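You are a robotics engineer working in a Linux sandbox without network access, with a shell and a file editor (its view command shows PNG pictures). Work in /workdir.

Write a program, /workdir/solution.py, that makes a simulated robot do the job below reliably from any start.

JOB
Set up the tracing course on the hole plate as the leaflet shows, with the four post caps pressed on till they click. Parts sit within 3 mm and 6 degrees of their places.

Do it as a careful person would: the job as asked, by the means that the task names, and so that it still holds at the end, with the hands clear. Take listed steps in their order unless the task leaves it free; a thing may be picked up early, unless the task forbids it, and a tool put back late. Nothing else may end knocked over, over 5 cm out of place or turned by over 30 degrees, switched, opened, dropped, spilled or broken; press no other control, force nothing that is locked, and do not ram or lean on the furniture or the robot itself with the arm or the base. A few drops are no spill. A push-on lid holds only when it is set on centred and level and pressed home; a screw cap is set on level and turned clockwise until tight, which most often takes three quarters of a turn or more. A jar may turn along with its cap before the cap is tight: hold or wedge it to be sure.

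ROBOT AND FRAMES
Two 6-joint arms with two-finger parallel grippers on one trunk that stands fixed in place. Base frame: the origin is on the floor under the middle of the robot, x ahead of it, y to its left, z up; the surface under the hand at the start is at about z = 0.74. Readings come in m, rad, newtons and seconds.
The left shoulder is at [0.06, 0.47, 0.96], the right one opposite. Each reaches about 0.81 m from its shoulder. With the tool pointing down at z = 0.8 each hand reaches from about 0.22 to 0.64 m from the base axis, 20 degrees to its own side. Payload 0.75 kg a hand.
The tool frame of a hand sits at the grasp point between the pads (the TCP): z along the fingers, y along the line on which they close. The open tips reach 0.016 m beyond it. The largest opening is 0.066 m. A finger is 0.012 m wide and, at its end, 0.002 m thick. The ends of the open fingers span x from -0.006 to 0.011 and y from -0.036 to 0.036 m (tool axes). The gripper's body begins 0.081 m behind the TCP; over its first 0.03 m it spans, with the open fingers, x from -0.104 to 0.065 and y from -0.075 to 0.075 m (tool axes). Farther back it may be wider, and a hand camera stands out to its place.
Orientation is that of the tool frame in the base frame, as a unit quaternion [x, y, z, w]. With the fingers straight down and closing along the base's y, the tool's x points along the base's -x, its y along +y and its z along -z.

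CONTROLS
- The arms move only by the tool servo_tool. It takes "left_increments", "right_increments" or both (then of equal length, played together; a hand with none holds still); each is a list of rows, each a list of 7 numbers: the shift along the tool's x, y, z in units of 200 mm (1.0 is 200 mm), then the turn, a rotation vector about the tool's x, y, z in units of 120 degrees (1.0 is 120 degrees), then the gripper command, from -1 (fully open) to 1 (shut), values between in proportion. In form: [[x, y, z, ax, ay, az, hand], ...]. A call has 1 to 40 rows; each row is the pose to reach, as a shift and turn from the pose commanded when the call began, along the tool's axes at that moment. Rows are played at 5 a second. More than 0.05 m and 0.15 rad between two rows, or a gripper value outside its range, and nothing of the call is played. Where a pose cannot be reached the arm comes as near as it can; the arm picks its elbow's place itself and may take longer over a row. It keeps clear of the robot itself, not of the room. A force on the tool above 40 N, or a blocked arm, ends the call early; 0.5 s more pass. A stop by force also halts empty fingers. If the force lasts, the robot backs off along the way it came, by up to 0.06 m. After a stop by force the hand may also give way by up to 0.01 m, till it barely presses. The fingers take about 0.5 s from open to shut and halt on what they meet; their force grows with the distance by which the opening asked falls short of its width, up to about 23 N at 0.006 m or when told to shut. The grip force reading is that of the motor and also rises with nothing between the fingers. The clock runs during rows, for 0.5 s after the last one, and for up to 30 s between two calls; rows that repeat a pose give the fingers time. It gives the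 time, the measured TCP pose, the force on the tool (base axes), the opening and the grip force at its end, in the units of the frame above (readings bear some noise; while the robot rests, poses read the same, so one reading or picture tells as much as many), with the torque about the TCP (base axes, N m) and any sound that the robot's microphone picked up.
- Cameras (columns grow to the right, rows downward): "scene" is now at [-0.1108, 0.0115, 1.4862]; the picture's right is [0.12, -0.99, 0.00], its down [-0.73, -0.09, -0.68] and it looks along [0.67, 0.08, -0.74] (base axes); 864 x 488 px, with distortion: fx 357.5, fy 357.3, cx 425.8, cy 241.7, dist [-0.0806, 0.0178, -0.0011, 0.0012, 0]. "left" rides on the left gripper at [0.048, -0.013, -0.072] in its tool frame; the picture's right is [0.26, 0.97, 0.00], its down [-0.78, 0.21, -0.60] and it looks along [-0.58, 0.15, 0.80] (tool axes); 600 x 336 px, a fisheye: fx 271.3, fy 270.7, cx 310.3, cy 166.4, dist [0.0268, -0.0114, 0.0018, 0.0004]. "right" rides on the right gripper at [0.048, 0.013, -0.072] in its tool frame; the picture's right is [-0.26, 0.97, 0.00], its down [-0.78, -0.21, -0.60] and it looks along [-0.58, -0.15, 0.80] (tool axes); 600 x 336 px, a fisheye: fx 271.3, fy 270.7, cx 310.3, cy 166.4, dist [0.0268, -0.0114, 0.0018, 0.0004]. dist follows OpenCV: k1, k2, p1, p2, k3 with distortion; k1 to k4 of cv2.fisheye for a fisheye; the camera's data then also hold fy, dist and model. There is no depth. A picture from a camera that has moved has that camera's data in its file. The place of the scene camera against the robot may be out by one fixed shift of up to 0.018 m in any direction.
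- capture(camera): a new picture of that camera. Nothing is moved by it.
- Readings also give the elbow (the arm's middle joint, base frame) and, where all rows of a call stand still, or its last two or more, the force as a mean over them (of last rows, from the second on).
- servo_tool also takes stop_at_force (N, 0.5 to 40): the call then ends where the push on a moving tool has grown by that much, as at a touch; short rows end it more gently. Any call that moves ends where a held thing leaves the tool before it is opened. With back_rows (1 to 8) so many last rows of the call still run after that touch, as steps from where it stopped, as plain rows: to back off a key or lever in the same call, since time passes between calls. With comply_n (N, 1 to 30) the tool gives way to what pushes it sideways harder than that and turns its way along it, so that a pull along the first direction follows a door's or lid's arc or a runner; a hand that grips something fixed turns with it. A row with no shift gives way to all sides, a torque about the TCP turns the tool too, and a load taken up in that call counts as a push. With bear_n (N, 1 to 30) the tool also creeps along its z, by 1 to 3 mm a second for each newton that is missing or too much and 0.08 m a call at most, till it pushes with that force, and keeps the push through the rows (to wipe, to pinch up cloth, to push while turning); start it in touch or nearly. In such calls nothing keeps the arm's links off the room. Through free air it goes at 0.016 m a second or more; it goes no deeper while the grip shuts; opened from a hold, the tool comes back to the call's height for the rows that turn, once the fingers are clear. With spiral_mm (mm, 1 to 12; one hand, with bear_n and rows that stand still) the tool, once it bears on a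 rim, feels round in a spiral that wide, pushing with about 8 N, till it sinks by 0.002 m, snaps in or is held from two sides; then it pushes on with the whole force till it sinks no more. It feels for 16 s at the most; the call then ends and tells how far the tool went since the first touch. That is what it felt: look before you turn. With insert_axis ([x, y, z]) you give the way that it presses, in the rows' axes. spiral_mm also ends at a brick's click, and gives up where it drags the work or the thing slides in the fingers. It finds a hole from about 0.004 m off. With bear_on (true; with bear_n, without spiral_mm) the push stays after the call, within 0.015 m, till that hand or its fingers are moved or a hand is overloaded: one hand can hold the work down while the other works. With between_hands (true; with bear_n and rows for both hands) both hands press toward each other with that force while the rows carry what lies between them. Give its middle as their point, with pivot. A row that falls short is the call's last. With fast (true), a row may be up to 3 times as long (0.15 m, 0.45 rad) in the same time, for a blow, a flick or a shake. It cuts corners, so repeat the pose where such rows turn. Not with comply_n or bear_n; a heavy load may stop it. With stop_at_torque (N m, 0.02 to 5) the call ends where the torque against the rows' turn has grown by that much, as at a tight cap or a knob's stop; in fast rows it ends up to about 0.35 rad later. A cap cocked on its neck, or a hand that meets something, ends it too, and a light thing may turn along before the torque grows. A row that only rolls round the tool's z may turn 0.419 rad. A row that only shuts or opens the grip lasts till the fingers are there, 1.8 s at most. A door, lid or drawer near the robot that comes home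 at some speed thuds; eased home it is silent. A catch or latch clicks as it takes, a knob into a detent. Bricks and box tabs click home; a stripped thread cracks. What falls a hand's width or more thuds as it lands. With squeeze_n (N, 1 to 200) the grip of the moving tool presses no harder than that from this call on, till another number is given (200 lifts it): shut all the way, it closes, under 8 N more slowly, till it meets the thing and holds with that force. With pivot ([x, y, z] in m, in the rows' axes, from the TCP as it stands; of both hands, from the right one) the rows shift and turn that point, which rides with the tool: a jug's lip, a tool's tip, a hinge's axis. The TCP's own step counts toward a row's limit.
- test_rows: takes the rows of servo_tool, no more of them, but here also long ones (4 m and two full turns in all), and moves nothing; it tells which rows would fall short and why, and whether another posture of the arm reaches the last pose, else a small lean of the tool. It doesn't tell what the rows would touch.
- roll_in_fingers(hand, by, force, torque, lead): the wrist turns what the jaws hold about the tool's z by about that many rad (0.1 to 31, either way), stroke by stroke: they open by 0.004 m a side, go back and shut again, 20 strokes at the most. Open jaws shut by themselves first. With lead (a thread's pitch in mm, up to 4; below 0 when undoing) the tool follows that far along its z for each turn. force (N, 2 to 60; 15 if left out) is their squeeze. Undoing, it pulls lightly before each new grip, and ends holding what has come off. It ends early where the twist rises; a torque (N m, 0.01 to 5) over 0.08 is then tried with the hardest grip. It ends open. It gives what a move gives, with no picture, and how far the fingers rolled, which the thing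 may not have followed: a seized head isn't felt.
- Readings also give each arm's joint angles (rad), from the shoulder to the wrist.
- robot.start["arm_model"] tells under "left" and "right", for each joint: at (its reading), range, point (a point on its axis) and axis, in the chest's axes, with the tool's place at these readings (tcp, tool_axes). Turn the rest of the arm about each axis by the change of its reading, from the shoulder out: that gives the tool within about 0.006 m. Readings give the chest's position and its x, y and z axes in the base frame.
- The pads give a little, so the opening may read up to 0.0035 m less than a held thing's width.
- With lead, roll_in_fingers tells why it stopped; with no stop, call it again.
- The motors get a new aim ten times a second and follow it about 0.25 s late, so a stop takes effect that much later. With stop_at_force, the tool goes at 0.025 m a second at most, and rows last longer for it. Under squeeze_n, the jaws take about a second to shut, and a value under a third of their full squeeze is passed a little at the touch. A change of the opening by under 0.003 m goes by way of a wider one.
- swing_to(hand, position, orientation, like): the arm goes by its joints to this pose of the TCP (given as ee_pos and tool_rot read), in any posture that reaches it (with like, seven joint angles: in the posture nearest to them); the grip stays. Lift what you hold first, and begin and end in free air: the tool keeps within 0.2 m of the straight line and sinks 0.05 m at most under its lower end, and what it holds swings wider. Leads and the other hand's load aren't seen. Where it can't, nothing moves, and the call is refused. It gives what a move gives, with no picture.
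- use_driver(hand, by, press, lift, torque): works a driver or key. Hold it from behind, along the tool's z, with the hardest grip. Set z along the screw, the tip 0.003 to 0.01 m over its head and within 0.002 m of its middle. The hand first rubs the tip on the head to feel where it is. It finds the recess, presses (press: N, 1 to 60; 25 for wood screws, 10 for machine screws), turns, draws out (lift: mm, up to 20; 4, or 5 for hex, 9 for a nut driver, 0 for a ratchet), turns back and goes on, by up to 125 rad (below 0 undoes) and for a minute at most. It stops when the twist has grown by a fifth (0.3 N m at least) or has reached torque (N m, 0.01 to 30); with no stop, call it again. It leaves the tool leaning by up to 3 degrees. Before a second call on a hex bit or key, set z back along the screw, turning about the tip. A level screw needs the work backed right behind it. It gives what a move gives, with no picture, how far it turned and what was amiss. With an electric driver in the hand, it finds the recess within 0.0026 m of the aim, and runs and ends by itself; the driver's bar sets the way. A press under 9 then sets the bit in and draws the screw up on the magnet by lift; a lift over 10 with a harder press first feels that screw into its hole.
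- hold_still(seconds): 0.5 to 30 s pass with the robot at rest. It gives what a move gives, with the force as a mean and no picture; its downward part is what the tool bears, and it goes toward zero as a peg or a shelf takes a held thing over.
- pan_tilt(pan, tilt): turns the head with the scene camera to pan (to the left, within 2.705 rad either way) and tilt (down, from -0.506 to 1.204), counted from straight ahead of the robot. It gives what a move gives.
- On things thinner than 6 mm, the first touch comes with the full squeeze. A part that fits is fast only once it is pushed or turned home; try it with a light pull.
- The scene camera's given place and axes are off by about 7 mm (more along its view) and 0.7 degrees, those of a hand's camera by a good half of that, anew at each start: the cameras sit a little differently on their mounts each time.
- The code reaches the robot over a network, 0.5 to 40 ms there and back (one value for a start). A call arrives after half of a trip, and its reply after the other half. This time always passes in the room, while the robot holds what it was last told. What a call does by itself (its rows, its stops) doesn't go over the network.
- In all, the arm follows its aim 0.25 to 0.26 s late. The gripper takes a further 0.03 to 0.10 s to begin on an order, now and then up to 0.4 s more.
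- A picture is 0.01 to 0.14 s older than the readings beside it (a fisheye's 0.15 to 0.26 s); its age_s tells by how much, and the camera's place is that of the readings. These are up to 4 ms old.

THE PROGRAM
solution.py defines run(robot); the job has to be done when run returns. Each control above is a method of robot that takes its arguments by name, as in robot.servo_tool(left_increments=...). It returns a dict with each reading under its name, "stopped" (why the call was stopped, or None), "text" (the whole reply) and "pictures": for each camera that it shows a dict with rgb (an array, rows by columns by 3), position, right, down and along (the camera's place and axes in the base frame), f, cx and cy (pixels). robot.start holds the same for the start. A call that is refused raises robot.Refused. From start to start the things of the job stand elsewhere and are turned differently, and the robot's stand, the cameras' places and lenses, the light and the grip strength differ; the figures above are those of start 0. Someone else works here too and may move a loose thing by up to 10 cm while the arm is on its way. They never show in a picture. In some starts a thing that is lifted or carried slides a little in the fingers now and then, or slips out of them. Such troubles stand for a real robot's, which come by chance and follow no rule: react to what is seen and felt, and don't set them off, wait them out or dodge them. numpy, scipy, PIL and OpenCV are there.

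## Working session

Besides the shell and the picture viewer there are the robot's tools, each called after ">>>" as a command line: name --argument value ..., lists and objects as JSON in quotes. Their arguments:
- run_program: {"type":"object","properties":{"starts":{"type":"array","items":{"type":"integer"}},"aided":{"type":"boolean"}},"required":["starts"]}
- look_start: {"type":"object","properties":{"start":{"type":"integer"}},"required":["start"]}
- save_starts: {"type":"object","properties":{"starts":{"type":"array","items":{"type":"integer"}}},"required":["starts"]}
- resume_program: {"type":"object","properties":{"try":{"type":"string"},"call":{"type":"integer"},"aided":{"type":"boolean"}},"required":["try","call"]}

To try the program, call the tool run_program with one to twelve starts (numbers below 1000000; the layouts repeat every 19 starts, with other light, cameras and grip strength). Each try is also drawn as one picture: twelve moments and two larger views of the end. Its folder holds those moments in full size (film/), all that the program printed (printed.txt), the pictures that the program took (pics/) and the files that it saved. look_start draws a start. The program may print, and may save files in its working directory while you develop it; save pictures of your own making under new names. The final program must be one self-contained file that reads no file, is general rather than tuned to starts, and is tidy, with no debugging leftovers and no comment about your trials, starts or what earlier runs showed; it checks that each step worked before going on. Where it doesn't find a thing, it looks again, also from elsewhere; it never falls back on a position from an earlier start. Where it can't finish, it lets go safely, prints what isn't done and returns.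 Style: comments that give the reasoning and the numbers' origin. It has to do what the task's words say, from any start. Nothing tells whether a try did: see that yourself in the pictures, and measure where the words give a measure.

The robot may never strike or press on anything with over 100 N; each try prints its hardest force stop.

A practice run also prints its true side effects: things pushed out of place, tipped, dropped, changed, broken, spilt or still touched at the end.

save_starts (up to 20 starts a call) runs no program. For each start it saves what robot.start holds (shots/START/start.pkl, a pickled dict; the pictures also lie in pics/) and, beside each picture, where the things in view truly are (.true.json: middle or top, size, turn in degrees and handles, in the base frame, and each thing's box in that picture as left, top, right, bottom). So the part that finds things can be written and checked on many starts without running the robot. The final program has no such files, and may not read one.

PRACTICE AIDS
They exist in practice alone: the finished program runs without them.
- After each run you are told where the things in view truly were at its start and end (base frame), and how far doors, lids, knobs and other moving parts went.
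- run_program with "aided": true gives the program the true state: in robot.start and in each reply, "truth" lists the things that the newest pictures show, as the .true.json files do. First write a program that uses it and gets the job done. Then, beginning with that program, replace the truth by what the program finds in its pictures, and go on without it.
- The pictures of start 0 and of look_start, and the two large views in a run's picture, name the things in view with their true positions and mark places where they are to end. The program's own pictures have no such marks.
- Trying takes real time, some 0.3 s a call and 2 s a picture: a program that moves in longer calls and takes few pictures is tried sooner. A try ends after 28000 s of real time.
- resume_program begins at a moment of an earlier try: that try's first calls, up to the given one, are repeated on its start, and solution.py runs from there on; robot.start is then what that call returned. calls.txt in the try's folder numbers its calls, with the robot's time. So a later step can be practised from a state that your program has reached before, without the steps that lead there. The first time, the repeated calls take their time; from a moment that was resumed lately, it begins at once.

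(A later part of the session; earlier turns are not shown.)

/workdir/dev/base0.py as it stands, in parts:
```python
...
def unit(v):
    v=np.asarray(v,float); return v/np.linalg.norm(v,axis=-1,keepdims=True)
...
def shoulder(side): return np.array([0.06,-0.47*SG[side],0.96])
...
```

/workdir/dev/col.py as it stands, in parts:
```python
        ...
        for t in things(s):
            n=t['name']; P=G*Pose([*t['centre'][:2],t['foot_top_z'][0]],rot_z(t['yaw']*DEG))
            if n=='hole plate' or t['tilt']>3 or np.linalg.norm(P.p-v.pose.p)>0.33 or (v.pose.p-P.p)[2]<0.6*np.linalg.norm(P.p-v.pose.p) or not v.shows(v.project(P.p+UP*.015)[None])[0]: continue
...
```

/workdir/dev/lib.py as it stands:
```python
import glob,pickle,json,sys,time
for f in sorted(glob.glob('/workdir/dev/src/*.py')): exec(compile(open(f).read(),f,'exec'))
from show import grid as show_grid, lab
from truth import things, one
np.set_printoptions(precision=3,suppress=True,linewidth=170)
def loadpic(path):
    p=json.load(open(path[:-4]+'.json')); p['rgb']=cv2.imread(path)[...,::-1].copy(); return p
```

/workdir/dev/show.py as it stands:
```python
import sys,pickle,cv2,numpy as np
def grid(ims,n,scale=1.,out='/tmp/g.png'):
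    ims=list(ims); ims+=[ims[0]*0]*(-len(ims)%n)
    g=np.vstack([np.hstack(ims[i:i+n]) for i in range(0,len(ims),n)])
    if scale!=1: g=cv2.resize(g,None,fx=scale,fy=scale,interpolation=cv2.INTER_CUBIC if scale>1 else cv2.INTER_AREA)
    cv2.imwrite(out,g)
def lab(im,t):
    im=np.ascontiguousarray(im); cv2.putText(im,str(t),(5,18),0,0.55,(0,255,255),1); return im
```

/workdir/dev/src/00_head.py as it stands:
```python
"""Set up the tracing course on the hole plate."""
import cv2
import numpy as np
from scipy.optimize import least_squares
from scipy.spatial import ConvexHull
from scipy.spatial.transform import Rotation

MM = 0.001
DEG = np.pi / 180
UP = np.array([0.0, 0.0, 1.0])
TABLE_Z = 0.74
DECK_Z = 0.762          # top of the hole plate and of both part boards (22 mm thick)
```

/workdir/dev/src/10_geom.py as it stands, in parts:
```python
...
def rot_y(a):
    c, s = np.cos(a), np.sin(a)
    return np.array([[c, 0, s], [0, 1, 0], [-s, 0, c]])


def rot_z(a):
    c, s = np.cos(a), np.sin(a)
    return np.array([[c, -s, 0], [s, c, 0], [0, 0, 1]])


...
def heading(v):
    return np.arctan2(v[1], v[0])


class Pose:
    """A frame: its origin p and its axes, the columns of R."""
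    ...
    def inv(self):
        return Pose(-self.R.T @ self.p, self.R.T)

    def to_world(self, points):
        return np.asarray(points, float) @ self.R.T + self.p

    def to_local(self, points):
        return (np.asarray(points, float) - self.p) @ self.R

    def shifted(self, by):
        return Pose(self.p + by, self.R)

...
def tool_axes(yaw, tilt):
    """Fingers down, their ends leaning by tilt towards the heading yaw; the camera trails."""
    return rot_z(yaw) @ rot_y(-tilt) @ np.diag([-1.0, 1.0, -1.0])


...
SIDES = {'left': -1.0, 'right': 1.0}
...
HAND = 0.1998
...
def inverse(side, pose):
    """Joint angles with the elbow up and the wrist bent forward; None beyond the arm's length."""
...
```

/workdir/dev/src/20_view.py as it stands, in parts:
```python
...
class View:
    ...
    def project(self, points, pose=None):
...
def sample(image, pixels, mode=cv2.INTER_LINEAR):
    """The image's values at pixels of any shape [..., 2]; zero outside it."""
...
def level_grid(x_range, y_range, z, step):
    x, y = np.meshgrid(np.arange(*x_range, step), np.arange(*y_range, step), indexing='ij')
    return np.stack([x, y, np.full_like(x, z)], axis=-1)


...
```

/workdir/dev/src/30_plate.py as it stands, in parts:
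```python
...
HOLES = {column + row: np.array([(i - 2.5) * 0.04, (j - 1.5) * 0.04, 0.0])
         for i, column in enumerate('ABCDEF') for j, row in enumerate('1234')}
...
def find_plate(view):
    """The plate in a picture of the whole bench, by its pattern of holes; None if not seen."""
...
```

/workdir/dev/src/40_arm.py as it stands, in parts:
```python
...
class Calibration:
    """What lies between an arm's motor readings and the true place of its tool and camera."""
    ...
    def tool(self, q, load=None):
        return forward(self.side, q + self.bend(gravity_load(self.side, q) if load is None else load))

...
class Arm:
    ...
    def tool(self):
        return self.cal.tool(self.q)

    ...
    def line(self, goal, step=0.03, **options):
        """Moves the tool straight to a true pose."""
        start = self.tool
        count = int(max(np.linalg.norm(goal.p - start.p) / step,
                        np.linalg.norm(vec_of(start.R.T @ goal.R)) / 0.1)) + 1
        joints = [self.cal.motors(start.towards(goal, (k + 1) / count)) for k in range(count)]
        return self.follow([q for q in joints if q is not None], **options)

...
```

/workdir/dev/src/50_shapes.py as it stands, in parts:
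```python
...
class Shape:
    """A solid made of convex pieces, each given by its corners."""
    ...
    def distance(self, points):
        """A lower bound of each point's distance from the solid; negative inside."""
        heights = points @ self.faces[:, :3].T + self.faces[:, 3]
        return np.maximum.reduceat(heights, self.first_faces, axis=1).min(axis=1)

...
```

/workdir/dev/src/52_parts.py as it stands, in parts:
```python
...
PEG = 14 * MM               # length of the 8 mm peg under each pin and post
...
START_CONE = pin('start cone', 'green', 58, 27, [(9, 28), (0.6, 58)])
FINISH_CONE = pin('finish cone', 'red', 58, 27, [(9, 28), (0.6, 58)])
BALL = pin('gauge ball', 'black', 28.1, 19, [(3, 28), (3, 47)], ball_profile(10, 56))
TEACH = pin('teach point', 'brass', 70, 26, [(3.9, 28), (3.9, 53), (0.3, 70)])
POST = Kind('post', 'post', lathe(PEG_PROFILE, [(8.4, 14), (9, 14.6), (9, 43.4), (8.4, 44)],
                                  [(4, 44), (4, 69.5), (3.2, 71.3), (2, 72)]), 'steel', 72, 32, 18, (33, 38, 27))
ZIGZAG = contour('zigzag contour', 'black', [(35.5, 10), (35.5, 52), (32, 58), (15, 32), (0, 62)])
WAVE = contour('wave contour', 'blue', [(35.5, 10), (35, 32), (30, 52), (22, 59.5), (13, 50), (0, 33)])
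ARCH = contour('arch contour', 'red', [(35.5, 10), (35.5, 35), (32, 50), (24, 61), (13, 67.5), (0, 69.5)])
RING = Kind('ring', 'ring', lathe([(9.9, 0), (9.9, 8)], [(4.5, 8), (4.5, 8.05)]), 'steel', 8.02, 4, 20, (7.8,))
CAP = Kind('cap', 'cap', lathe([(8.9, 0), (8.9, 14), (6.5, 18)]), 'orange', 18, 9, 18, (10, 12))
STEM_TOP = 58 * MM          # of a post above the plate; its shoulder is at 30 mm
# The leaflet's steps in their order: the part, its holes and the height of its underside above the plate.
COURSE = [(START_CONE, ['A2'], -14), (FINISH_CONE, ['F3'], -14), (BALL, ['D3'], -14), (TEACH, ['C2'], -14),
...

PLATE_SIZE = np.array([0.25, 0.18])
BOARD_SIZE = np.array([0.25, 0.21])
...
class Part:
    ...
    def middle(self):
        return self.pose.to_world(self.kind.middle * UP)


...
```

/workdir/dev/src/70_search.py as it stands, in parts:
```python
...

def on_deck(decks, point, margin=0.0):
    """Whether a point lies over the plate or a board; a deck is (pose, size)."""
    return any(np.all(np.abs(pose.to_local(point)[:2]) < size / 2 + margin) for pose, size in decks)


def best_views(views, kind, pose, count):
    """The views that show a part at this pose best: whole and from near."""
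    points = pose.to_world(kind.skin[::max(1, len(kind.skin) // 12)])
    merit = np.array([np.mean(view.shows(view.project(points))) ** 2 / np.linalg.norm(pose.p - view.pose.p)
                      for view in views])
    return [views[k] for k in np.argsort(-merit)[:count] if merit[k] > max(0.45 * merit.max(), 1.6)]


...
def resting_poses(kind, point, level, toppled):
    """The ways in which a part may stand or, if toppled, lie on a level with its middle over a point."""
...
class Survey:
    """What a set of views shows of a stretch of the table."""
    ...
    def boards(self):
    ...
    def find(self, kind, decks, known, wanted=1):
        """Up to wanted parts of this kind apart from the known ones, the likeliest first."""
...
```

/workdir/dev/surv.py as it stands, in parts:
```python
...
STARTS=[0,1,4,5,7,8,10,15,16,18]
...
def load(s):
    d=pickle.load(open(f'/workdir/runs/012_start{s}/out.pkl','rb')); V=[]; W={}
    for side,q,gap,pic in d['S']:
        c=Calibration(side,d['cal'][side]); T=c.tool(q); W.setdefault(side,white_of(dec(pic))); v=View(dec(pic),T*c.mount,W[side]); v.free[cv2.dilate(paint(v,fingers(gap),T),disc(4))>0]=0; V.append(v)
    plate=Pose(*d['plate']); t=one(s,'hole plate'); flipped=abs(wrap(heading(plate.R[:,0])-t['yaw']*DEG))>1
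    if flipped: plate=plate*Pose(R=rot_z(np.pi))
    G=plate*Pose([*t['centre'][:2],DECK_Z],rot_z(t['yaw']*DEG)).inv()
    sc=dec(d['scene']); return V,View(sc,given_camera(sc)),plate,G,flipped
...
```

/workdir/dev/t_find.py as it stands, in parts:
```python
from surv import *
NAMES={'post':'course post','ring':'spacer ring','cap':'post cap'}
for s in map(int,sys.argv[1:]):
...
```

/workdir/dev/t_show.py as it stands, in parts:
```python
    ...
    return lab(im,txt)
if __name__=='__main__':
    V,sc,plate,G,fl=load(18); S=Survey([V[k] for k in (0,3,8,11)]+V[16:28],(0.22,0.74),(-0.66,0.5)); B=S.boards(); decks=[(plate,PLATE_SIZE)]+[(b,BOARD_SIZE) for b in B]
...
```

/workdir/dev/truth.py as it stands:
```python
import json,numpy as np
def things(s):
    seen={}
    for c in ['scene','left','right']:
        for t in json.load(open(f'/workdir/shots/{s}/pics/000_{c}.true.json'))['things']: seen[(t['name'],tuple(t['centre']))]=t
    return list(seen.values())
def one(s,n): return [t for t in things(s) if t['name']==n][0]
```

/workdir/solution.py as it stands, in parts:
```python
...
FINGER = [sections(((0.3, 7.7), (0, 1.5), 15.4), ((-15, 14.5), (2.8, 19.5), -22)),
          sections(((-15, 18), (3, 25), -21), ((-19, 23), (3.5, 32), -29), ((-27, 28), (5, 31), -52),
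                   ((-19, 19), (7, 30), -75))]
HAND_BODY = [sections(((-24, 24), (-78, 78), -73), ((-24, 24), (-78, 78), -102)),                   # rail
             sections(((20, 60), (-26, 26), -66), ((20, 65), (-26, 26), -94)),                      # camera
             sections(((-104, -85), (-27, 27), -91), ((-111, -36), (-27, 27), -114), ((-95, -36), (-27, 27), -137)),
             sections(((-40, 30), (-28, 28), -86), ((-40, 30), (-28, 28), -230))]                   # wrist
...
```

View /tmp/g.png

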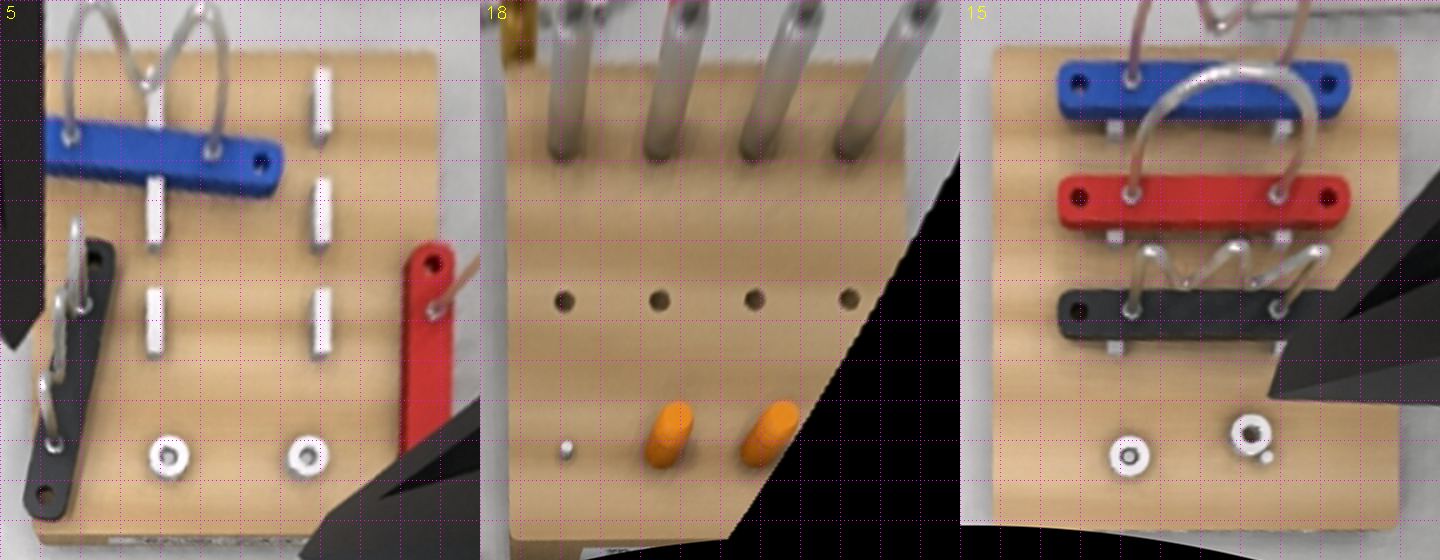

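```bash
cd /workdir/dev && git init -q . 2>/dev/null; cat > .gitignore <<'E'
*.pkl
__pycache__
E
cat > src/60_bench.py <<'E'


# ---------------------------------------------------------------- the bench and the room on it

# What stands 8 mm proud of the boards, in a board's frame (x away from the robot): the blocks
# under the contours and the pegs for the rings on one, the pegs for the caps on the other.
CONTOUR_RACK = np.array([(x + along, y + across, 8) for x in (-21, 34, 89) for y in (-42, 42)
                         for along in range(-16, 17, 4) for across in (-4, 4)]
                        + [(-88 + a, y + b, 8) for y in (-35, 35) for a in (-2, 2) for b in (-2, 2)]) * MM
CAP_RACK = np.array([(-80 + a, y + b, 8) for y in (-75, -25, 25, 75) for a in (-2, 2) for b in (-2, 2)]) * MM
NAME_BAR = level_grid((-0.05, 0.051), (-0.084, -0.073), 5 * MM, 5 * MM).reshape(-1, 3)


def on_deck(decks, points, margin=0.0):
    """Whether points lie over the plate or a board; a deck is (pose, size)."""
    over = np.zeros(np.shape(points)[:-1], bool)
    for pose, size in decks:
        over |= np.all(np.abs(pose.to_local(points)[..., :2]) < size / 2 + margin, axis=-1)
    return over


class Bench:
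    """Where everything is, as far as we know."""

    def __init__(self, plate, boards, front):
        self.plate, self.boards = plate, boards
        self.front = front              # x of the table's front edge
        self.back = np.inf              # x of the foot of the leaflet, at the least
        self.racks = np.zeros((0, 3))
        self.parts = []

    @property
    def decks(self):
        return [(self.plate, PLATE_SIZE)] + [(board, BOARD_SIZE) for board in self.boards]

    def complete(self):
        """Adds what follows from the parts' places: which rack is on which board, and the free depth."""
        posts = [part.pose.p for part in self.parts if part.kind is POST]
        for board in self.boards:
            has_posts = bool(posts) and on_deck([(board, BOARD_SIZE)], np.array(posts)).any()
            self.racks = np.r_[self.racks, board.to_world(CAP_RACK if has_posts else CONTOUR_RACK)]
        depths = [pose.p[0] + np.abs(pose.R[0, :2]) @ size / 2 for pose, size in self.decks]
        self.back = max(depths + [part.middle[0] + 0.02 for part in self.parts])

    def place(self, step):
        """The pose that a step of the leaflet asks for."""
        holes = np.array([HOLES[name] for name in step.holes])
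        return self.plate * Pose(holes.mean(axis=0) + step.height * UP, rot_z(heading(holes[-1] - holes[0])))

    def on_plate(self, pose):
        return bool(on_deck(self.decks[:1], pose.p)) and pose.p[2] > DECK_Z - PEG - 4 * MM

    def move_plate(self, plate):
        """The plate was seen elsewhere; what stands on it has gone along."""
        plate = Pose([*plate.p[:2], DECK_Z], rot_z(heading(plate.R[:, 0])))
        change = plate * self.plate.inv()
        for part in self.parts:
            if self.on_plate(part.pose):
                part.pose = change * part.pose
        self.plate = plate

    def points(self, without=None):
        """Points all over everything that stands on the table and the decks."""
        return np.concatenate([self.racks, self.plate.to_world(NAME_BAR)]
                              + [part.pose.to_world(part.kind.skin) for part in self.parts if part is not without])

    def ground(self, points, margin=0.0):
        return np.where(on_deck(self.decks, points, margin), DECK_Z, TABLE_Z)


FINGER_SHAPE, BODY_SHAPE = Shape(FINGER), Shape(HAND_BODY)
FINGER_SKIN, BODY_SKIN = FINGER_SHAPE.skin(6 * MM), BODY_SHAPE.skin(15 * MM)
FINGERTIP = 15.4 * MM       # beyond the TCP


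def slack(bench, points, tool, gap):
    """Room between the hand and the points beyond the least that is safe; negative if too tight.

    The fingers are placed by sight to a millimetre or so and keep 2 mm off; the body, whose
    outline is known less well, keeps 5 mm off. Only the fingertips may come close to the ground.
    """
    local = tool.to_local(points)
    local = local[(np.abs(local[:, 1]) < 0.1) & (np.abs(local[:, 0] + 0.025) < 0.11) & (local[:, 2] < 0.03)]
    folded = np.c_[local[:, 0], np.abs(local[:, 1]) - gap / 2, local[:, 2]]
    rooms = [FINGER_SHAPE.distance(folded[np.abs(folded[:, 0]) < 0.045]) - 2 * MM,
             BODY_SHAPE.distance(local[local[:, 2] < -0.05]) - 5 * MM]
    body = tool.to_world(BODY_SKIN)
    rooms.append(body[:, 2] - bench.ground(body, 5 * MM) - 5 * MM)
    rooms.append(bench.back + 0.6 * (body[:, 2] - TABLE_Z) - body[:, 0])        # the leaflet leans back
    tips = tool.to_world(np.concatenate([(FINGER_SKIN + [0, gap / 2, 0]) * [1, sign, 1] for sign in (-1, 1)]))
    if np.any(tips[:, 2] < bench.ground(tips, 2 * MM) + 0.6 * MM):
        return -1.0
    return min(0.01, np.concatenate(rooms).min())
E
cat > src/65_plan.py <<'E'


# ---------------------------------------------------------------- planning grips and ways

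PAD = np.array([3.5, 0, 9.5]) * MM      # middle of the pads in the tool's frame
LEG_COST = 3.0                          # of one pick and place, on the scale of the costs below


def within_reach(side, pose):
    """The pose, drawn towards the shoulder as far as it takes to keep the elbow a little bent."""
    wrist = pose.p - HAND * pose.R[:, 2] - shoulder(side)
    beyond = np.hypot(*wrist[:2]) - np.sqrt(max(0.602 ** 2 - wrist[2] ** 2, 0))
    return pose.shifted(-max(beyond, 0) * unit(wrist * [1, 1, 0]))


def strain(cal, tool):
    """How awkward a pose is for an arm; inf where it cannot be held and moved about with care.

    A nearly straight elbow or wrist turns small steps of the tool into big ones of the joints.
    """
    q = inverse(cal.side, tool)
    if q is None:
        return np.inf
    q = q - cal.x[:6]
    if not (-0.3 < q[1] < 1.19 and q[2] > 0.52 and abs(q[3]) < 1.9 and 0.25 < q[4] < 2.1 and abs(q[5]) < 2.9):
        return np.inf
    return 0.15 * q[3] ** 2 + 0.08 * q[5] ** 2 + 5 * max(0.75 - q[2], 0) ** 2 + 30 * max(q[1] - 1.1, 0) ** 2


def grips_of(kind):
    """The ways to hold a part, as (cost, the tool's pose in the part's frame).

    The jaws always close along the part's y; the hand may be tilted about that line. Some tilt
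    shows the camera the part's lower end, and much tilt reaches farther or stands up a lying part.
    """
    is_bar = kind.family == 'contour'
    tilts = np.r_[np.arange(-130, 131, 10), 45, -45, 35, 25, 15, 5] if not is_bar else np.arange(-30, 51, 5)
    liked = 20 if kind.pegged else 10
    grips = []
    for tilt in tilts:
        axes = tool_axes(0, tilt * DEG)
        for rank, height in enumerate(kind.grips):
            for along in (0, -10, 10, -20, 20, -30, 30) if is_bar else (0,):
                cost = min(((tilt - liked) / 45) ** 2, 1.5) + 0.12 * rank + (along / 40) ** 2
                grips.append((cost, Pose([along * MM, 0, height] - axes @ PAD, axes)))
    return grips


def is_upright(pose):
    return pose.R[2, 2] > 0.9


class Station:
    """A pose at which a part may be picked up or put down, and how each arm can hold it there."""

    def __init__(self, planner, pose, risk=0.0):
        self.planner, self.pose, self.risk = planner, pose, risk
        self.tried = {}
        kind = planner.kind
        self.points = np.r_[planner.points, pose.to_world(kind.skin)]
        self.points = self.points[np.linalg.norm(self.points - pose.p, axis=1) < 0.26]
        if kind.family == 'contour':
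            self.spins = [0, np.pi]
        elif abs(pose.R[2, 2]) > 0.9:
            self.spins = np.arange(0, 360, 10) * DEG
        else:       # lying: the jaws close level
            self.spins = heading(pose.R[2]) + np.array([0, np.pi])

    def hold(self, side, number):
        """The cheapest way for an arm to use this grip here: (cost, spun pose of the part, opening)."""
        if (side, number) not in self.tried:
            planner, best = self.planner, (np.inf, None, None)
            grip = planner.grips[number][1]
            spun = [self.pose * Pose(R=rot_z(spin)) for spin in self.spins]
            costs = [strain(planner.cals[side], pose * grip) if (pose.R @ grip.R)[2, 2] < -0.6 else np.inf for pose in spun]
            for k in np.argsort(costs):
                if costs[k] >= best[0] - 0.15:
                    break
                for wider, dislike in ((14 * MM, 0), (9 * MM, 0.3)):
                    opening = planner.kind.width + wider
                    cost = costs[k] + dislike + self.crowding(side, spun[k] * grip, opening)
                    if cost < best[0]:
                        best = (cost, spun[k], opening)
                    if cost < costs[k] + 0.4:
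                        break
            self.tried[side, number] = best
        return self.tried[side, number]

    def crowding(self, side, tool, opening):
        """Cost of coming straight down to the tool's pose; inf if the hand would touch anything."""
        room = 1.0
        for rise in (0, 0.015, 0.035, 0.06):
            room = min(room, slack(self.planner.bench, self.points, within_reach(side, tool.shifted(rise * UP)), opening))
            if room < 0:
                return np.inf
        return 1.2 * np.exp(-room / (1.2 * MM))


class Leg:
    """One pick and place. source and target are the part's poses, spun so that the grip fits both."""

    def __init__(self, cost, side=None, grip=None, source=None, target=None, openings=None):
        self.cost, self.side, self.grip = cost, side, grip
        self.source, self.target, self.openings = source, target, openings


class Planner:
    """Finds how a part gets to a pose: in one go, or put down on the way for another arm or grip."""

    def __init__(self, bench, cals, part):
        self.bench, self.cals, self.part, self.kind = bench, cals, part, part.kind
        self.points = bench.points(without=part)
        self.grips = sorted(grips_of(part.kind), key=lambda grip: grip[0])

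    def leg(self, source, target, limit=np.inf):
        best = Leg(np.inf)
        for number, (cost, grip) in enumerate(self.grips):
            cost += LEG_COST + target.risk
            if cost >= min(best.cost - 0.1, limit):
                break
            for side in self.cals:
                first, second = (target, source) if (side, number) in target.tried else (source, target)
                if cost + first.hold(side, number)[0] < best.cost:
                    second.hold(side, number)
                    pick, put = source.hold(side, number), target.hold(side, number)
                    if cost + pick[0] + put[0] < best.cost:
                        best = Leg(cost + pick[0] + put[0], side, grip, pick[1], put[1], (pick[2], put[2]))
        return best

    def room_at(self, pose):
        """Level distance between the part at this pose and the nearest other thing."""
        skin = pose.to_world(self.kind.skin)[:, :2]
        return cKDTree(skin).query(self.points[:, :2])[0].min()

    def stops(self):
        """Free places to put the part down on the way, each with the risk of doing so."""
        bench, kind = self.bench, self.kind
        if kind.pegged:
            taken = {name for step in COURSE for name in step.holes}
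            spots = [Pose(hole - PEG * UP) for name, hole in HOLES.items() if name not in taken]
        elif kind.family == 'contour':
            spots = []
        else:       # between the holes
            spots = [Pose(spot) for spot in level_grid((-0.08, 0.1), (-0.04, 0.06), 0, 0.04).reshape(-1, 3)]
        stops = [(bench.plate * spot, 0.0) for spot in spots]
        table = level_grid((bench.front + 0.035, 0.5), (-0.24, 0.241), TABLE_Z, 0.02).reshape(-1, 3)
        if kind.family == 'contour':
            poses = [Pose(spot, rot_z(yaw * DEG)) for spot in table for yaw in (90, 70, 110, 50, 130, 25, 155, 0)]
        else:
            poses = [] if kind.pegged else [Pose(spot) for spot in table]
            if not is_upright(self.part.pose):      # laid down again the other way round
                poses += [pose for spot in table for pose in resting_poses(kind, spot, TABLE_Z, True)[:24:3]]
        spread = []
        for pose in sorted(poses, key=lambda pose: abs(pose.p[1] - bench.plate.p[1] / 2) + abs(pose.p[0] - 0.33)):
            skin = pose.to_world(kind.skin[::5])
            if (skin[:, 0].min() > bench.front + 0.015 and not on_deck(bench.decks, skin, 0.014).any()
                    and all(np.linalg.norm(pose.p - other.p) > 0.05 or np.trace(pose.R.T @ other.R) < 2.95 for other in spread)):
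                spread.append(pose)
        stops += [(pose, 0.3 if is_upright(pose) else 1.5) for pose in spread[:40]]
        rooms = [self.room_at(pose) for pose, _ in stops]
        return [Station(self, pose, risk + np.exp(-room / 0.012)) for (pose, risk), room in zip(stops, rooms) if room > 0.01]

    def route(self, goal, most=3):
        """The cheapest legs to the goal, or None."""
        source, target = Station(self, self.part.pose), Station(self, goal)
        best = [self.leg(source, target)]

        def total(legs):
            return sum(leg.cost for leg in legs)

        if most > 1 and total(best) > 2 * LEG_COST + 0.5:
            stops = self.stops()
            firsts = [self.leg(source, stop, total(best) - LEG_COST) for stop in stops]
            for stop, first in sorted(zip(stops, firsts), key=lambda entry: entry[1].cost):
                if first.cost + LEG_COST < total(best):
                    best = min(best, [first, self.leg(stop, target, total(best) - first.cost)], key=total)
            if most > 2 and total(best) == np.inf:
                lasts = [self.leg(stop, target) for stop in stops]
                pairs = sorted(((first.cost + last.cost + other.risk, k, n) for k, first in enumerate(firsts)
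                                for n, (last, other) in enumerate(zip(lasts, stops)) if k != n), key=lambda pair: pair[0])
                for least, k, n in pairs:
                    if least + LEG_COST + 1 >= total(best):
                        break
                    best = min(best, [firsts[k], self.leg(stops[k], stops[n]), lasts[n]], key=total)
        return best if total(best) < np.inf else None
E
python3 - <<'E'
p='/workdir/dev/src/52_parts.py'; s=open(p).read()
a=s.index("# The leaflet's steps"); b=s.index("PLATE_SIZE")
s=s[:a].rstrip('\n')+'''


class Step:
    """One part's place: its holes and the height of its underside above the plate."""

    def __init__(self, kind, holes, height):
        self.kind, self.holes, self.height = kind, holes.split(), height * MM
        self.name = f"{kind.name} at {'-'.join(self.holes)}"


# The leaflet in its order. Like parts that follow each other are in one of its pictures.
COURSE = [Step(START_CONE, 'A2', -14), Step(FINISH_CONE, 'F3', -14), Step(BALL, 'D3', -14), Step(TEACH, 'C2', -14),
          *[Step(POST, hole, -14) for hole in ('B1', 'E1', 'B4', 'E4')],
          Step(ZIGZAG, 'B4 E4', 30), Step(WAVE, 'B1 E1', 30), Step(ARCH, 'B1 B4', 38),
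          *[Step(RING, hole, 38) for hole in ('E1', 'E4')],
          *[Step(CAP, hole, 47) for hole in ('B1', 'E1', 'B4', 'E4')]]

'''+s[b:]
open(p,'w').write(s)
p='/workdir/dev/src/70_search.py'; s=open(p).read()
a=s.index("def on_deck"); b=s.index("def best_views")
s=s[:a]+s[b:]
open(p,'w').write(s)
p='/workdir/dev/src/00_head.py'; s=open(p).read()
s=s.replace("import ConvexHull","import ConvexHull, cKDTree")
open(p,'w').write(s)
E
cat > tb.py <<'E'
from lib import *
KINDS={k.name:k for k in (START_CONE,FINISH_CONE,BALL,TEACH,ZIGZAG,WAVE,ARCH)}; KINDS.update({'course post':POST,'spacer ring':RING,'post cap':CAP})
def truth_bench(s):
    T=things(s); p=one(s,'hole plate'); plate=Pose([*p['centre'][:2],DECK_Z],rot_z(p['yaw']*DEG))
    posts=[t for t in T if t['name']=='course post']; B=Pose([*np.mean([t['centre'][:2] for t in posts],0),DECK_Z],rot_z((posts[0]['yaw']+90)*DEG))*Pose([-0.081,0,0])
    t=one(s,'arch contour'); A=Pose([*t['centre'][:2],DECK_Z],rot_z((t['yaw']+90)*DEG))*Pose([-0.034,0,0])
    if s==5: A=Pose([0.475,0.268,DECK_Z],rot_z(4*DEG))
    b=Bench(plate,[A,B],B.p[0]-0.125-0.08)
    for t in T:
        k=KINDS.get(t['name'])
        if k is None or k is CAP: continue
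        if t['tilt']>20:
            R=rot_z(LY.get(s,t['yaw'])*DEG)@rot_y(np.pi/2); pose=Pose(np.array(t['centre'])-R[:,2]*k.height/2,R); pose.p[2]=TABLE_Z+0.01
        else: pose=Pose([*t['centre'][:2],t['foot_top_z'][0]+(0.002 if s==5 and k is WAVE else 0)],rot_z(t['yaw']*DEG))
        b.parts.append(Part(k,pose))
    b.parts+=[Part(CAP,B*Pose([-0.08,y,0])) for y in (-.075,-.025,.025,.075)]
    b.complete(); return b
LY={}
def lying():
    from surv import load
    for s,k in ((1,BALL),(16,BALL),(4,FINISH_CONE),(7,FINISH_CONE),(18,START_CONE)):
        V,sc,plate,G,fl=load(s); S=Survey([V[k] for k in (0,3,8,11)]+V[16:28],(0.22,0.74),(-0.66,0.5)); B=S.boards(); decks=[(plate,PLATE_SIZE)]+[(b,BOARD_SIZE) for b in B]
        P=S.find(k,decks,[],1); print(s,[(p.middle,heading(p.pose.R[:,2])/DEG,p.pose.R[2,2]) for p in P],one(s,k.name))
if __name__=='__main__': lying()
E
python3 tb.py
```

```text
1 [(array([ 0.33 , -0.321,  0.75 ]), np.float64(-178.687425705057), np.float64(-0.0020387470728581267))] {'name': 'gauge ball', 'centre': [0.315, -0.325, 0.75], 'size': [0.02, 0.02, 0.066], 'yaw': 93.0, 'tilt': 90, 'foot_top_z': [0.736, 0.764], 'box': [285, -73, 312, -25]}
16 [(array([ 0.321, -0.302,  0.751]), np.float64(179.7343308107524), np.float64(0.00918257097783948))] {'name': 'gauge ball', 'centre': [0.311, -0.298, 0.75], 'size': [0.02, 0.02, 0.066], 'yaw': 91.0, 'tilt': 90, 'foot_top_z': [0.736, 0.764], 'box': [312, -14, 336, 38]}
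4 [(array([ 0.278, -0.374,  0.767]), np.float64(0.0), np.float64(1.0))] {'name': 'finish cone', 'centre': [0.268, -0.367, 0.75], 'size': [0.02, 0.02, 0.058], 'yaw': -87.0, 'tilt': 90, 'foot_top_z': [0.738, 0.762], 'box': [204, -38, 234, 5]}
7 [(array([ 0.629, -0.511,  0.75 ]), np.float64(-89.05626935159911), np.float64(-0.00017643278585210647))] {'name': 'finish cone', 'centre': [0.622, -0.509, 0.75], 'size': [0.02, 0.02, 0.058], 'yaw': 2.0, 'tilt': 90, 'foot_top_z': [0.738, 0.762], 'box': [223, 223, 248, 236]}
18 [(array([ 0.313, -0.174,  0.75 ]), np.float64(118.60542176403919), np.float64(-0.00021412312576847298))] {'name': 'start cone', 'centre': [0.317, -0.173, 0.75], 'size': [0.02, 0.02, 0.058], 'yaw': -153.0, 'tilt': 90, 'foot_top_z': [0.738, 0.762], 'box': [349, 5, 387, 35]}
```

```bash
cd /workdir/dev && sed -i 's/^LY={}/LY={1:183,16:181,4:183,7:-88,18:117}/' tb.py && cat > t_plan.py <<'E'
from tb import *
cals={s:Calibration(s) for s in SIDES}
def desc(legs):
    if legs is None: return 'NONE'
    return '>'.join('%s%d'%(l.side[0].upper(),round(np.arctan2(l.grip.R[0,2],-l.grip.R[2,2])/DEG)) for l in legs)+'(%.1f)'%(sum(l.cost-LEG_COST for l in legs))
for s in map(int,sys.argv[1:]):
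    b=truth_bench(s); free=list(b.parts); out=[]; t0=time.time()
    for st in COURSE:
        c=[p for p in free if p.kind is st.kind]
        if not c: out.append('?'); continue
        p=min(c,key=lambda p:np.linalg.norm(p.pose.p-b.plate.p)); t1=time.time(); legs=Planner(b,cals,p).route(b.place(st)); free.remove(p); p.pose=b.place(st)
        out.append(st.kind.name[:2]+':'+desc(legs)+('[%.0fs]'%(time.time()-t1) if time.time()-t1>5 else ''))
    print(s,'%.0fs'%(time.time()-t0),' '.join(out),flush=True)
E
export OMP_NUM_THREADS=1 OPENBLAS_NUM_THREADS=1; (timeout 550 python3 t_plan.py 0 1 2 3 4 5 6 7 8 > /tmp/a.txt 2>&1 &  timeout 550 python3 t_plan.py 9 10 11 12 13 14 15 16 17 18 >/tmp/b.txt 2>&1; wait); cat /tmp/a.txt /tmp/b.txt
```

```text
0 8s st:L20(0.0) fi:R40(0.6) ga:R45(0.7) te:R15(0.1) po:R15(0.1) po:R15(0.1) po:R20(0.2) po:R40(1.8) zi:L5(0.7) wa:L30(1.3) ar:L5(0.3) ri:L10>R15(0.6) ri:L10(0.2) ca:R10(0.2) ca:R15(0.2) ca:R10>L15(0.6) ca:R10>L10(0.4)
1 6s st:R15(0.1) fi:R20(0.1) ga:R-120>R50(4.4) te:R20(0.1) po:R10(0.1) po:R20(0.1) po:R20(0.1) po:R20(0.1) zi:L10(0.7) wa:L10>R15(2.2) ar:L10(0.2) ri:R45(2.4) ri:L20(0.4) ca:R10(0.2) ca:R5(0.1) ca:R-10(0.6) ca:R20(0.3)
2 9s st:R20>L20(0.4) fi:R20(0.1) ga:R30(0.1) te:R20(0.5) po:R20(0.2) po:R15(0.1) po:R-45(2.7) po:R20(0.1) zi:L40(2.3) wa:L5(0.7) ar:L5(0.2) ri:L15(0.2) ri:L10>R15(0.5) ca:R30(1.7) ca:R10(0.1) ca:NONE ca:R15(0.1)
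3 7s st:R20(0.0) fi:R20(0.1) ga:R20(0.1) te:R10(0.1) po:R15(0.1) po:R10(0.1) po:R10(0.2) po:R20(0.1) zi:L30(1.7) wa:L5(0.6) ar:L5>R10(0.8) ri:L15(0.2) ri:L20(0.3) ca:R-10(2.1) ca:R10(0.1) ca:R15(0.4) ca:R10(0.1)
4 9s st:L20(0.1) fi:R-90>L50(3.9) ga:R20(0.1) te:R15(0.1) po:R15(0.1) po:R15(0.1) po:R15(0.2) po:R35(0.6) zi:L5(0.7) wa:L30(1.3) ar:L5(0.3) ri:L10>R10(0.5) ri:L15(0.4) ca:R10(0.2) ca:R5(0.1) ca:R10>L15(0.6) ca:R50(2.7)
5 19s st:R45(1.0) fi:R15(0.1) ga:R15(0.1) te:R25(0.1) po:R-45(2.9) po:R20(0.2) po:R20(0.2) po:R20(0.1) zi:L10>R10(0.9) wa:L5(0.4) ar:NONE[12s] ri:L15(0.2) ri:L20(0.7) ca:R10>L15(1.1) ca:R20(0.1) ca:R20(1.4) ca:R10(0.1)
6 8s st:R20(0.0) fi:R15(0.1) ga:R20(0.1) te:R5(0.2) po:R10(0.1) po:R10(0.2) po:R15(0.2) po:R20(0.1) zi:L20(0.8) wa:L35(1.3) ar:L5>R10(0.8) ri:L20(0.2) ri:L10(0.2) ca:R-10(0.4) ca:R10(0.1) ca:R15(0.3) ca:R10(0.1)
7 28s ? fi:R60>R50(3.6) ga:R20(0.0) te:R30(0.8) po:R35(0.4) po:R-50(3.6) po:R20(0.1) po:R20(0.1) zi:L30(1.7) wa:NONE[15s] ar:L5>R15(0.9) ri:L45(1.4) ri:L20(0.3) ca:NONE ca:R10>L40(0.9) ca:R15(0.2) ca:R20(0.2)
8 10s st:R35(0.4) fi:R35(0.6) ga:R50(1.2) te:R20(0.1) po:R20(0.2) po:R-45(2.6) po:R15(0.1) po:R20(0.1) zi:L15(0.8) wa:L50(2.6) ar:L5>R10(0.9) ri:L25(0.7) ri:L10(0.2) ca:R-30(2.3) ca:R10>L25(0.5) ca:R15(0.2) ca:R20(0.3)
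9 10s st:L40(0.7) fi:R10(0.1) ga:R20(0.0) te:R25(0.2) po:R25(0.2) po:R15(0.1) po:R15>L25(0.4) po:R20(0.1) zi:L35(1.7) wa:L5(0.7) ar:L5(0.3) ri:L15(0.2) ri:L10>R25(0.7) ca:R30(1.7) ca:R10(0.1) ca:R10>L45(2.5) ca:R20(0.3)
10 7s st:NONE fi:R15(0.1) ga:R20(0.0) te:R20(0.1) po:R35(0.5) po:R15(0.1) po:R15(0.1) po:R20(0.1) zi:L40(2.2) wa:L5(0.8) ar:L20(0.5) ri:L5(0.2) ri:L20(0.5) ca:R10>L20(0.8) ca:R15(0.1) ca:R15(1.1) ca:R10(0.1)
11 27s st:R15(0.1) fi:R20>L20(0.1) ga:L20(0.0) te:R20(0.3) po:R20(0.2) po:R15>L30(0.4) po:R15(0.1) po:R35(0.6) zi:L15(1.0) wa:L5>R-30(2.9)[13s] ar:L5>R15(1.0)[6s] ri:L45(1.9) ri:L5(0.3) ca:R30(1.7) ca:R10>L35(0.8) ca:R15(0.2) ca:R-30(1.6)
12 9s st:R20(0.0) fi:R40(0.9) ga:R15(0.1) te:R10(0.2) po:R15(0.1) po:R20(0.2) po:R15(0.1) po:R30(0.3) zi:L5(0.8) wa:L5>R15(2.6) ar:L5(0.2) ri:L-30(2.2) ri:L10(0.3) ca:R10(0.2) ca:R20(0.1) ca:R15(0.4) ca:R30(1.3)
13 8s st:R20(0.1) fi:R25(0.1) ga:R20(0.0) te:R10(0.1) po:R15(0.1) po:R10(0.1) po:R15(0.2) po:R20(0.1) zi:L40(2.0) wa:L15(0.8) ar:L20(0.5) ri:R45(1.3) ri:L10>R5(0.5) ca:R10(0.4) ca:R10(0.1) ca:R-40(2.1) ca:R10(0.1)
14 7s st:R20(0.0) fi:R20(0.4) ga:R35(0.3) te:R30(0.2) po:R15(0.1) po:R20(0.1) po:R15(0.2) po:R20(0.1) zi:L10(0.8) wa:L5>R10(1.3) ar:L5>R10(0.9) ri:L25(1.0) ri:L5(0.2) ca:R10(0.4) ca:R20(0.2) ca:R15(0.3) ca:R10(0.1)
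15 7s st:R50(1.2) fi:R45(0.9) ga:L35(0.2) te:R20(0.0) po:R15(0.1) po:R15(0.2) po:R20(0.2) po:R40(2.0) zi:L5(0.7) wa:L45(2.3) ar:L10(0.2) ri:L5>R20(0.8) ri:L20(0.2) ca:R10(0.2) ca:R20(0.2) ca:R50(2.9) ca:R10>L20(0.5)
16 26s st:R35(0.6) fi:R20(0.1) ga:R-90>L50(3.9) te:R15(0.1) po:R25(0.3) po:R15(0.1) po:R20(0.2) po:R20(0.1) zi:L5>R5(1.3) wa:L5>R10(1.3) ar:NONE[11s] ri:L20(1.1) ri:L10>R15(0.4) ca:R30(2.1) ca:R10(0.1) ca:R20(1.5) ca:R10(0.1)
17 15s st:L20(0.0) fi:R20(0.0) ga:R20(0.0) te:R10(0.2) po:R15(0.1) po:R10(0.1) po:R30(0.5) po:R20(0.1) zi:L5>R15(1.8)[10s] wa:L20(0.9) ar:L20(0.4) ri:R45(1.4) ri:L10>R15(0.5) ca:R10(0.5) ca:R10(0.1) ca:R-45(2.8) ca:R10(0.1)
18 13s st:R60>R50(4.1) fi:R10(0.2) ga:R20(0.0) te:R15(0.2) po:R30(0.4) po:R25(0.2) po:R10(0.2) po:R20(0.1) zi:L25(1.6) wa:L20(0.8) ar:L5>R15(0.8) ri:L10(0.1) ri:L20(0.2) ca:R-30(2.4) ca:R25(0.6) ca:R15(0.3) ca:R10(0.1)
```

```bash
cd /workdir/dev && cat > t_why.py <<'E'
from tb import *
cals={s:Calibration(s) for s in SIDES}
def why(s,n,src=False):
    b=truth_bench(s); free=list(b.parts)
    for st in COURSE[:n+1]:
        c=[p for p in free if p.kind is st.kind]
        if not c: continue
        p=c[0]; free.remove(p); old=p.pose; p.pose=b.place(st)
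    pl=Planner(b,cals,p); S=Station(pl,old if src else p.pose); res=[]
    print(s,st.name,S.pose.p,heading(S.pose.R[:,0])/DEG,[round(np.linalg.norm((S.pose.p-shoulder(x))[:2]),3) for x in SIDES])
    for side in SIDES:
        for c,g in pl.grips:
            for sp in S.spins:
                T=S.pose*Pose(R=rot_z(sp))*g
                if T.R[2,2]<-0.6 and strain(cals[side],T)<9:
                    res.append((min(slack(b,S.points,T.shifted(UP*r),p.kind.width+0.009) for r in (0,.015,.035)),side,round(np.arctan2(g.R[0,2],-g.R[2,2])/DEG),round(heading(-T.R[:,0])/DEG),(g.to_world(PAD)/MM).round().tolist()))
    for r in sorted(res,key=lambda r:-r[0])[:5]: print('   %.1f'%(r[0]/MM),r[1:])
why(10,0,True); why(10,0); why(2,15); why(7,13); why(7,9); why(5,10,True); why(5,10); why(16,10); why(16,10,True)
E
python3 t_why.py
```

```text
10 start cone at A2 [ 0.63  -0.004  0.74 ] 83.0 [np.float64(0.741), np.float64(0.736)]
   -4.7 ('right', -50, -137, [0.0, 0.0, 26.0])
   -7.2 ('right', -50, -137, [0.0, 0.0, 23.0])
   -19.2 ('right', -50, -147, [0.0, 0.0, 26.0])
   -21.7 ('right', -50, -147, [0.0, 0.0, 23.0])
10 start cone at A2 [0.552 0.04  0.748] -173.0 [np.float64(0.653), np.float64(0.709)]
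   3.0 ('left', 50, -3, [0.0, 0.0, 26.0])
   3.0 ('left', -40, 177, [0.0, 0.0, 26.0])
   3.0 ('left', 40, -3, [0.0, 0.0, 26.0])
   3.0 ('left', 35, -3, [0.0, 0.0, 25.0])
   3.0 ('left', -30, 177, [0.0, 0.0, 26.0])
2 cap at B4 [0.549 0.056 0.809] -98.0 [np.float64(0.64), np.float64(0.718)]
   -0.3 ('left', -50, 82, [0.0, 0.0, 12.0])
   -0.6 ('left', -45, 82, [0.0, 0.0, 12.0])
   -0.7 ('left', -50, 82, [0.0, 0.0, 10.0])
   -0.7 ('left', -30, 162, [0.0, 0.0, 12.0])
   -0.7 ('left', -30, 162, [0.0, 0.0, 10.0])
7 cap at B1 [ 0.645 -0.095  0.809] 105.0 [np.float64(0.814), np.float64(0.695)]
   -0.8 ('right', -30, -165, [0.0, 0.0, 10.0])
   -1.0 ('right', -30, -165, [0.0, 0.0, 12.0])
   -5.7 ('right', -40, -175, [0.0, 0.0, 12.0])
   -5.7 ('right', -40, -155, [0.0, 0.0, 12.0])
   -5.7 ('right', 30, 35, [0.0, 0.0, 12.0])
7 wave contour at B1-E1 [ 0.63  -0.037  0.792] 105.0 [np.float64(0.763), np.float64(0.715)]
5 arch contour at B1-B4 [0.432 0.169 0.762] 3.0 [np.float64(0.479), np.float64(0.739)]
   2.4 ('left', 0, -177, [-30.0, 0.0, 8.0])
   2.4 ('left', 0, -177, [0.0, 0.0, 8.0])
   2.4 ('left', 0, 3, [30.0, 0.0, 8.0])
   2.4 ('left', 0, 3, [-10.0, 0.0, 8.0])
   2.4 ('left', 0, 3, [20.0, 0.0, 8.0])
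5 arch contour at B1-B4 [0.548 0.012 0.8  ] -88.0 [np.float64(0.669), np.float64(0.686)]
   -1.0 ('left', 40, -88, [10.0, 0.0, 8.0])
   -1.4 ('left', 35, -88, [0.0, 0.0, 8.0])
   -1.9 ('left', 35, -88, [0.0, 0.0, 6.0])
   -2.1 ('left', 40, -88, [10.0, 0.0, 6.0])
   -4.5 ('left', 40, -88, [20.0, 0.0, 6.0])
16 arch contour at B1-B4 [ 0.559 -0.042  0.8  ] -62.00000000000001 [np.float64(0.715), np.float64(0.657)]
   -4.6 ('left', 45, -62, [10.0, 0.0, 8.0])
   -6.1 ('left', 45, -62, [10.0, 0.0, 6.0])
   -6.5 ('left', 40, -62, [0.0, 0.0, 8.0])
   -7.2 ('left', 40, -62, [0.0, 0.0, 6.0])
   -7.4 ('left', 50, -62, [10.0, 0.0, 6.0])
16 arch contour at B1-B4 [0.507 0.217 0.77 ] -103.0 [np.float64(0.514), np.float64(0.82)]
   2.5 ('left', 0, -103, [10.0, 0.0, 6.0])
   2.5 ('left', 0, 77, [-10.0, 0.0, 6.0])
   2.5 ('left', 0, 77, [10.0, 0.0, 6.0])
   2.5 ('left', 0, 77, [0.0, 0.0, 6.0])
   2.5 ('left', 0, -103, [-10.0, 0.0, 6.0])
```

```bash
cd /workdir/dev && grep -h ">>" ../runs/01[01]_start13/printed.txt | cut -c1-250 | sort | uniq -c | sort -rn | head -12; cat > t_edge.py <<'E'
from surv import *
for s in STARTS:
    V,sc,plate,G,fl=load(s); p0=find_plate(sc); off=plate.p-p0.p
    grid=level_grid((0.15,0.40),(-0.5,0.1),TABLE_Z,2*MM); g=np.log(sample(cv2.GaussianBlur(sc.grey,(0,0),.7),sc.project(grid-off))+10)
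    r=np.median(g[3:]-g[:-3],axis=1); x=grid[2:-1,0,0]
    pk=[(round(x[k],3).item(),round(r[k].item(),2)) for k in range(1,len(r)-1) if abs(r[k])>0.06 and abs(r[k])>=abs(r[k-1]) and abs(r[k])>abs(r[k+1])]
    print(s,(off/MM).round(),pk)
E
python3 t_edge.py; python3 - <<'E'
import pickle
d=pickle.load(open('/workdir/shots/3/start.pkl','rb')); print(d.keys()); print(d['text'][:300])
E
```

```text
      1    >> ['heard: snap']
0 [28. -1.  0.] [(0.254, 0.29), (0.304, 0.37), (0.318, 0.23), (0.37, -0.07), (0.376, -0.08)]
1 [ 12. -12.   0.] [(0.222, 0.32), (0.234, -0.09), (0.276, 0.39), (0.288, 0.18)]
4 [-15.   9.   0.] [(0.226, 0.43), (0.238, 0.42), (0.336, -0.08), (0.352, 0.07)]
5 [ 1. -9.  0.] [(0.22, 0.38), (0.27, 0.42), (0.282, 0.26), (0.356, -0.13), (0.372, 0.21)]
7 [10. 10.  0.] [(0.23, 0.24), (0.26, -0.06), (0.302, 0.07), (0.332, 0.29), (0.34, 0.15), (0.346, 0.15)]
8 [-0. -8.  0.] [(0.22, 0.26), (0.27, 0.41), (0.282, 0.24)]
10 [-26.  11.   0.] [(0.22, 0.23), (0.254, 0.1), (0.268, 0.42), (0.282, 0.24)]
15 [  6. -11.   0.] [(0.226, 0.33), (0.234, -0.06), (0.278, 0.37), (0.292, 0.2), (0.358, -0.09), (0.378, 0.12)]
16 [30.  6.  0.] [(0.248, 0.21), (0.256, -0.08), (0.298, 0.27), (0.302, 0.29), (0.31, 0.2), (0.314, 0.18)]
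18 [22. 20.  0.] [(0.236, 0.3), (0.288, 0.36), (0.302, 0.3)]
dict_keys(['stopped', 'text', 't', 'left_ee_pos', 'left_tool_rot', 'left_contact_force', 'left_moment', 'left_opening', 'left_gripper_force', 'left_joint angles', 'left_elbow', 'right_ee_pos', 'right_tool_rot', 'right_contact_force', 'right_moment', 'right_opening', 'right_gripper_force', 'right_joint angles', 'right_elbow', 'chest position', 'chest axes', 'head pan, tilt', 'pictures', 'arm_model'])
t: 0.0
left_ee_pos: [0.3506, 0.0271, 0.9538]
left_tool_rot: [0.004, 1.0, 0.01, -0.007]
left_contact_force: [-0.3, -0.3, -0.7]
left_moment: [0.04, 0.01, 0.0]
left_opening: 0.0662
left_gripper_force: 0.1
left_joint angles: [0.99, 0.679, 0.0, 0.901, 0.0, 1.588, 0.983]
left_elbow: [0.1902, 0.2748, 1.155
```

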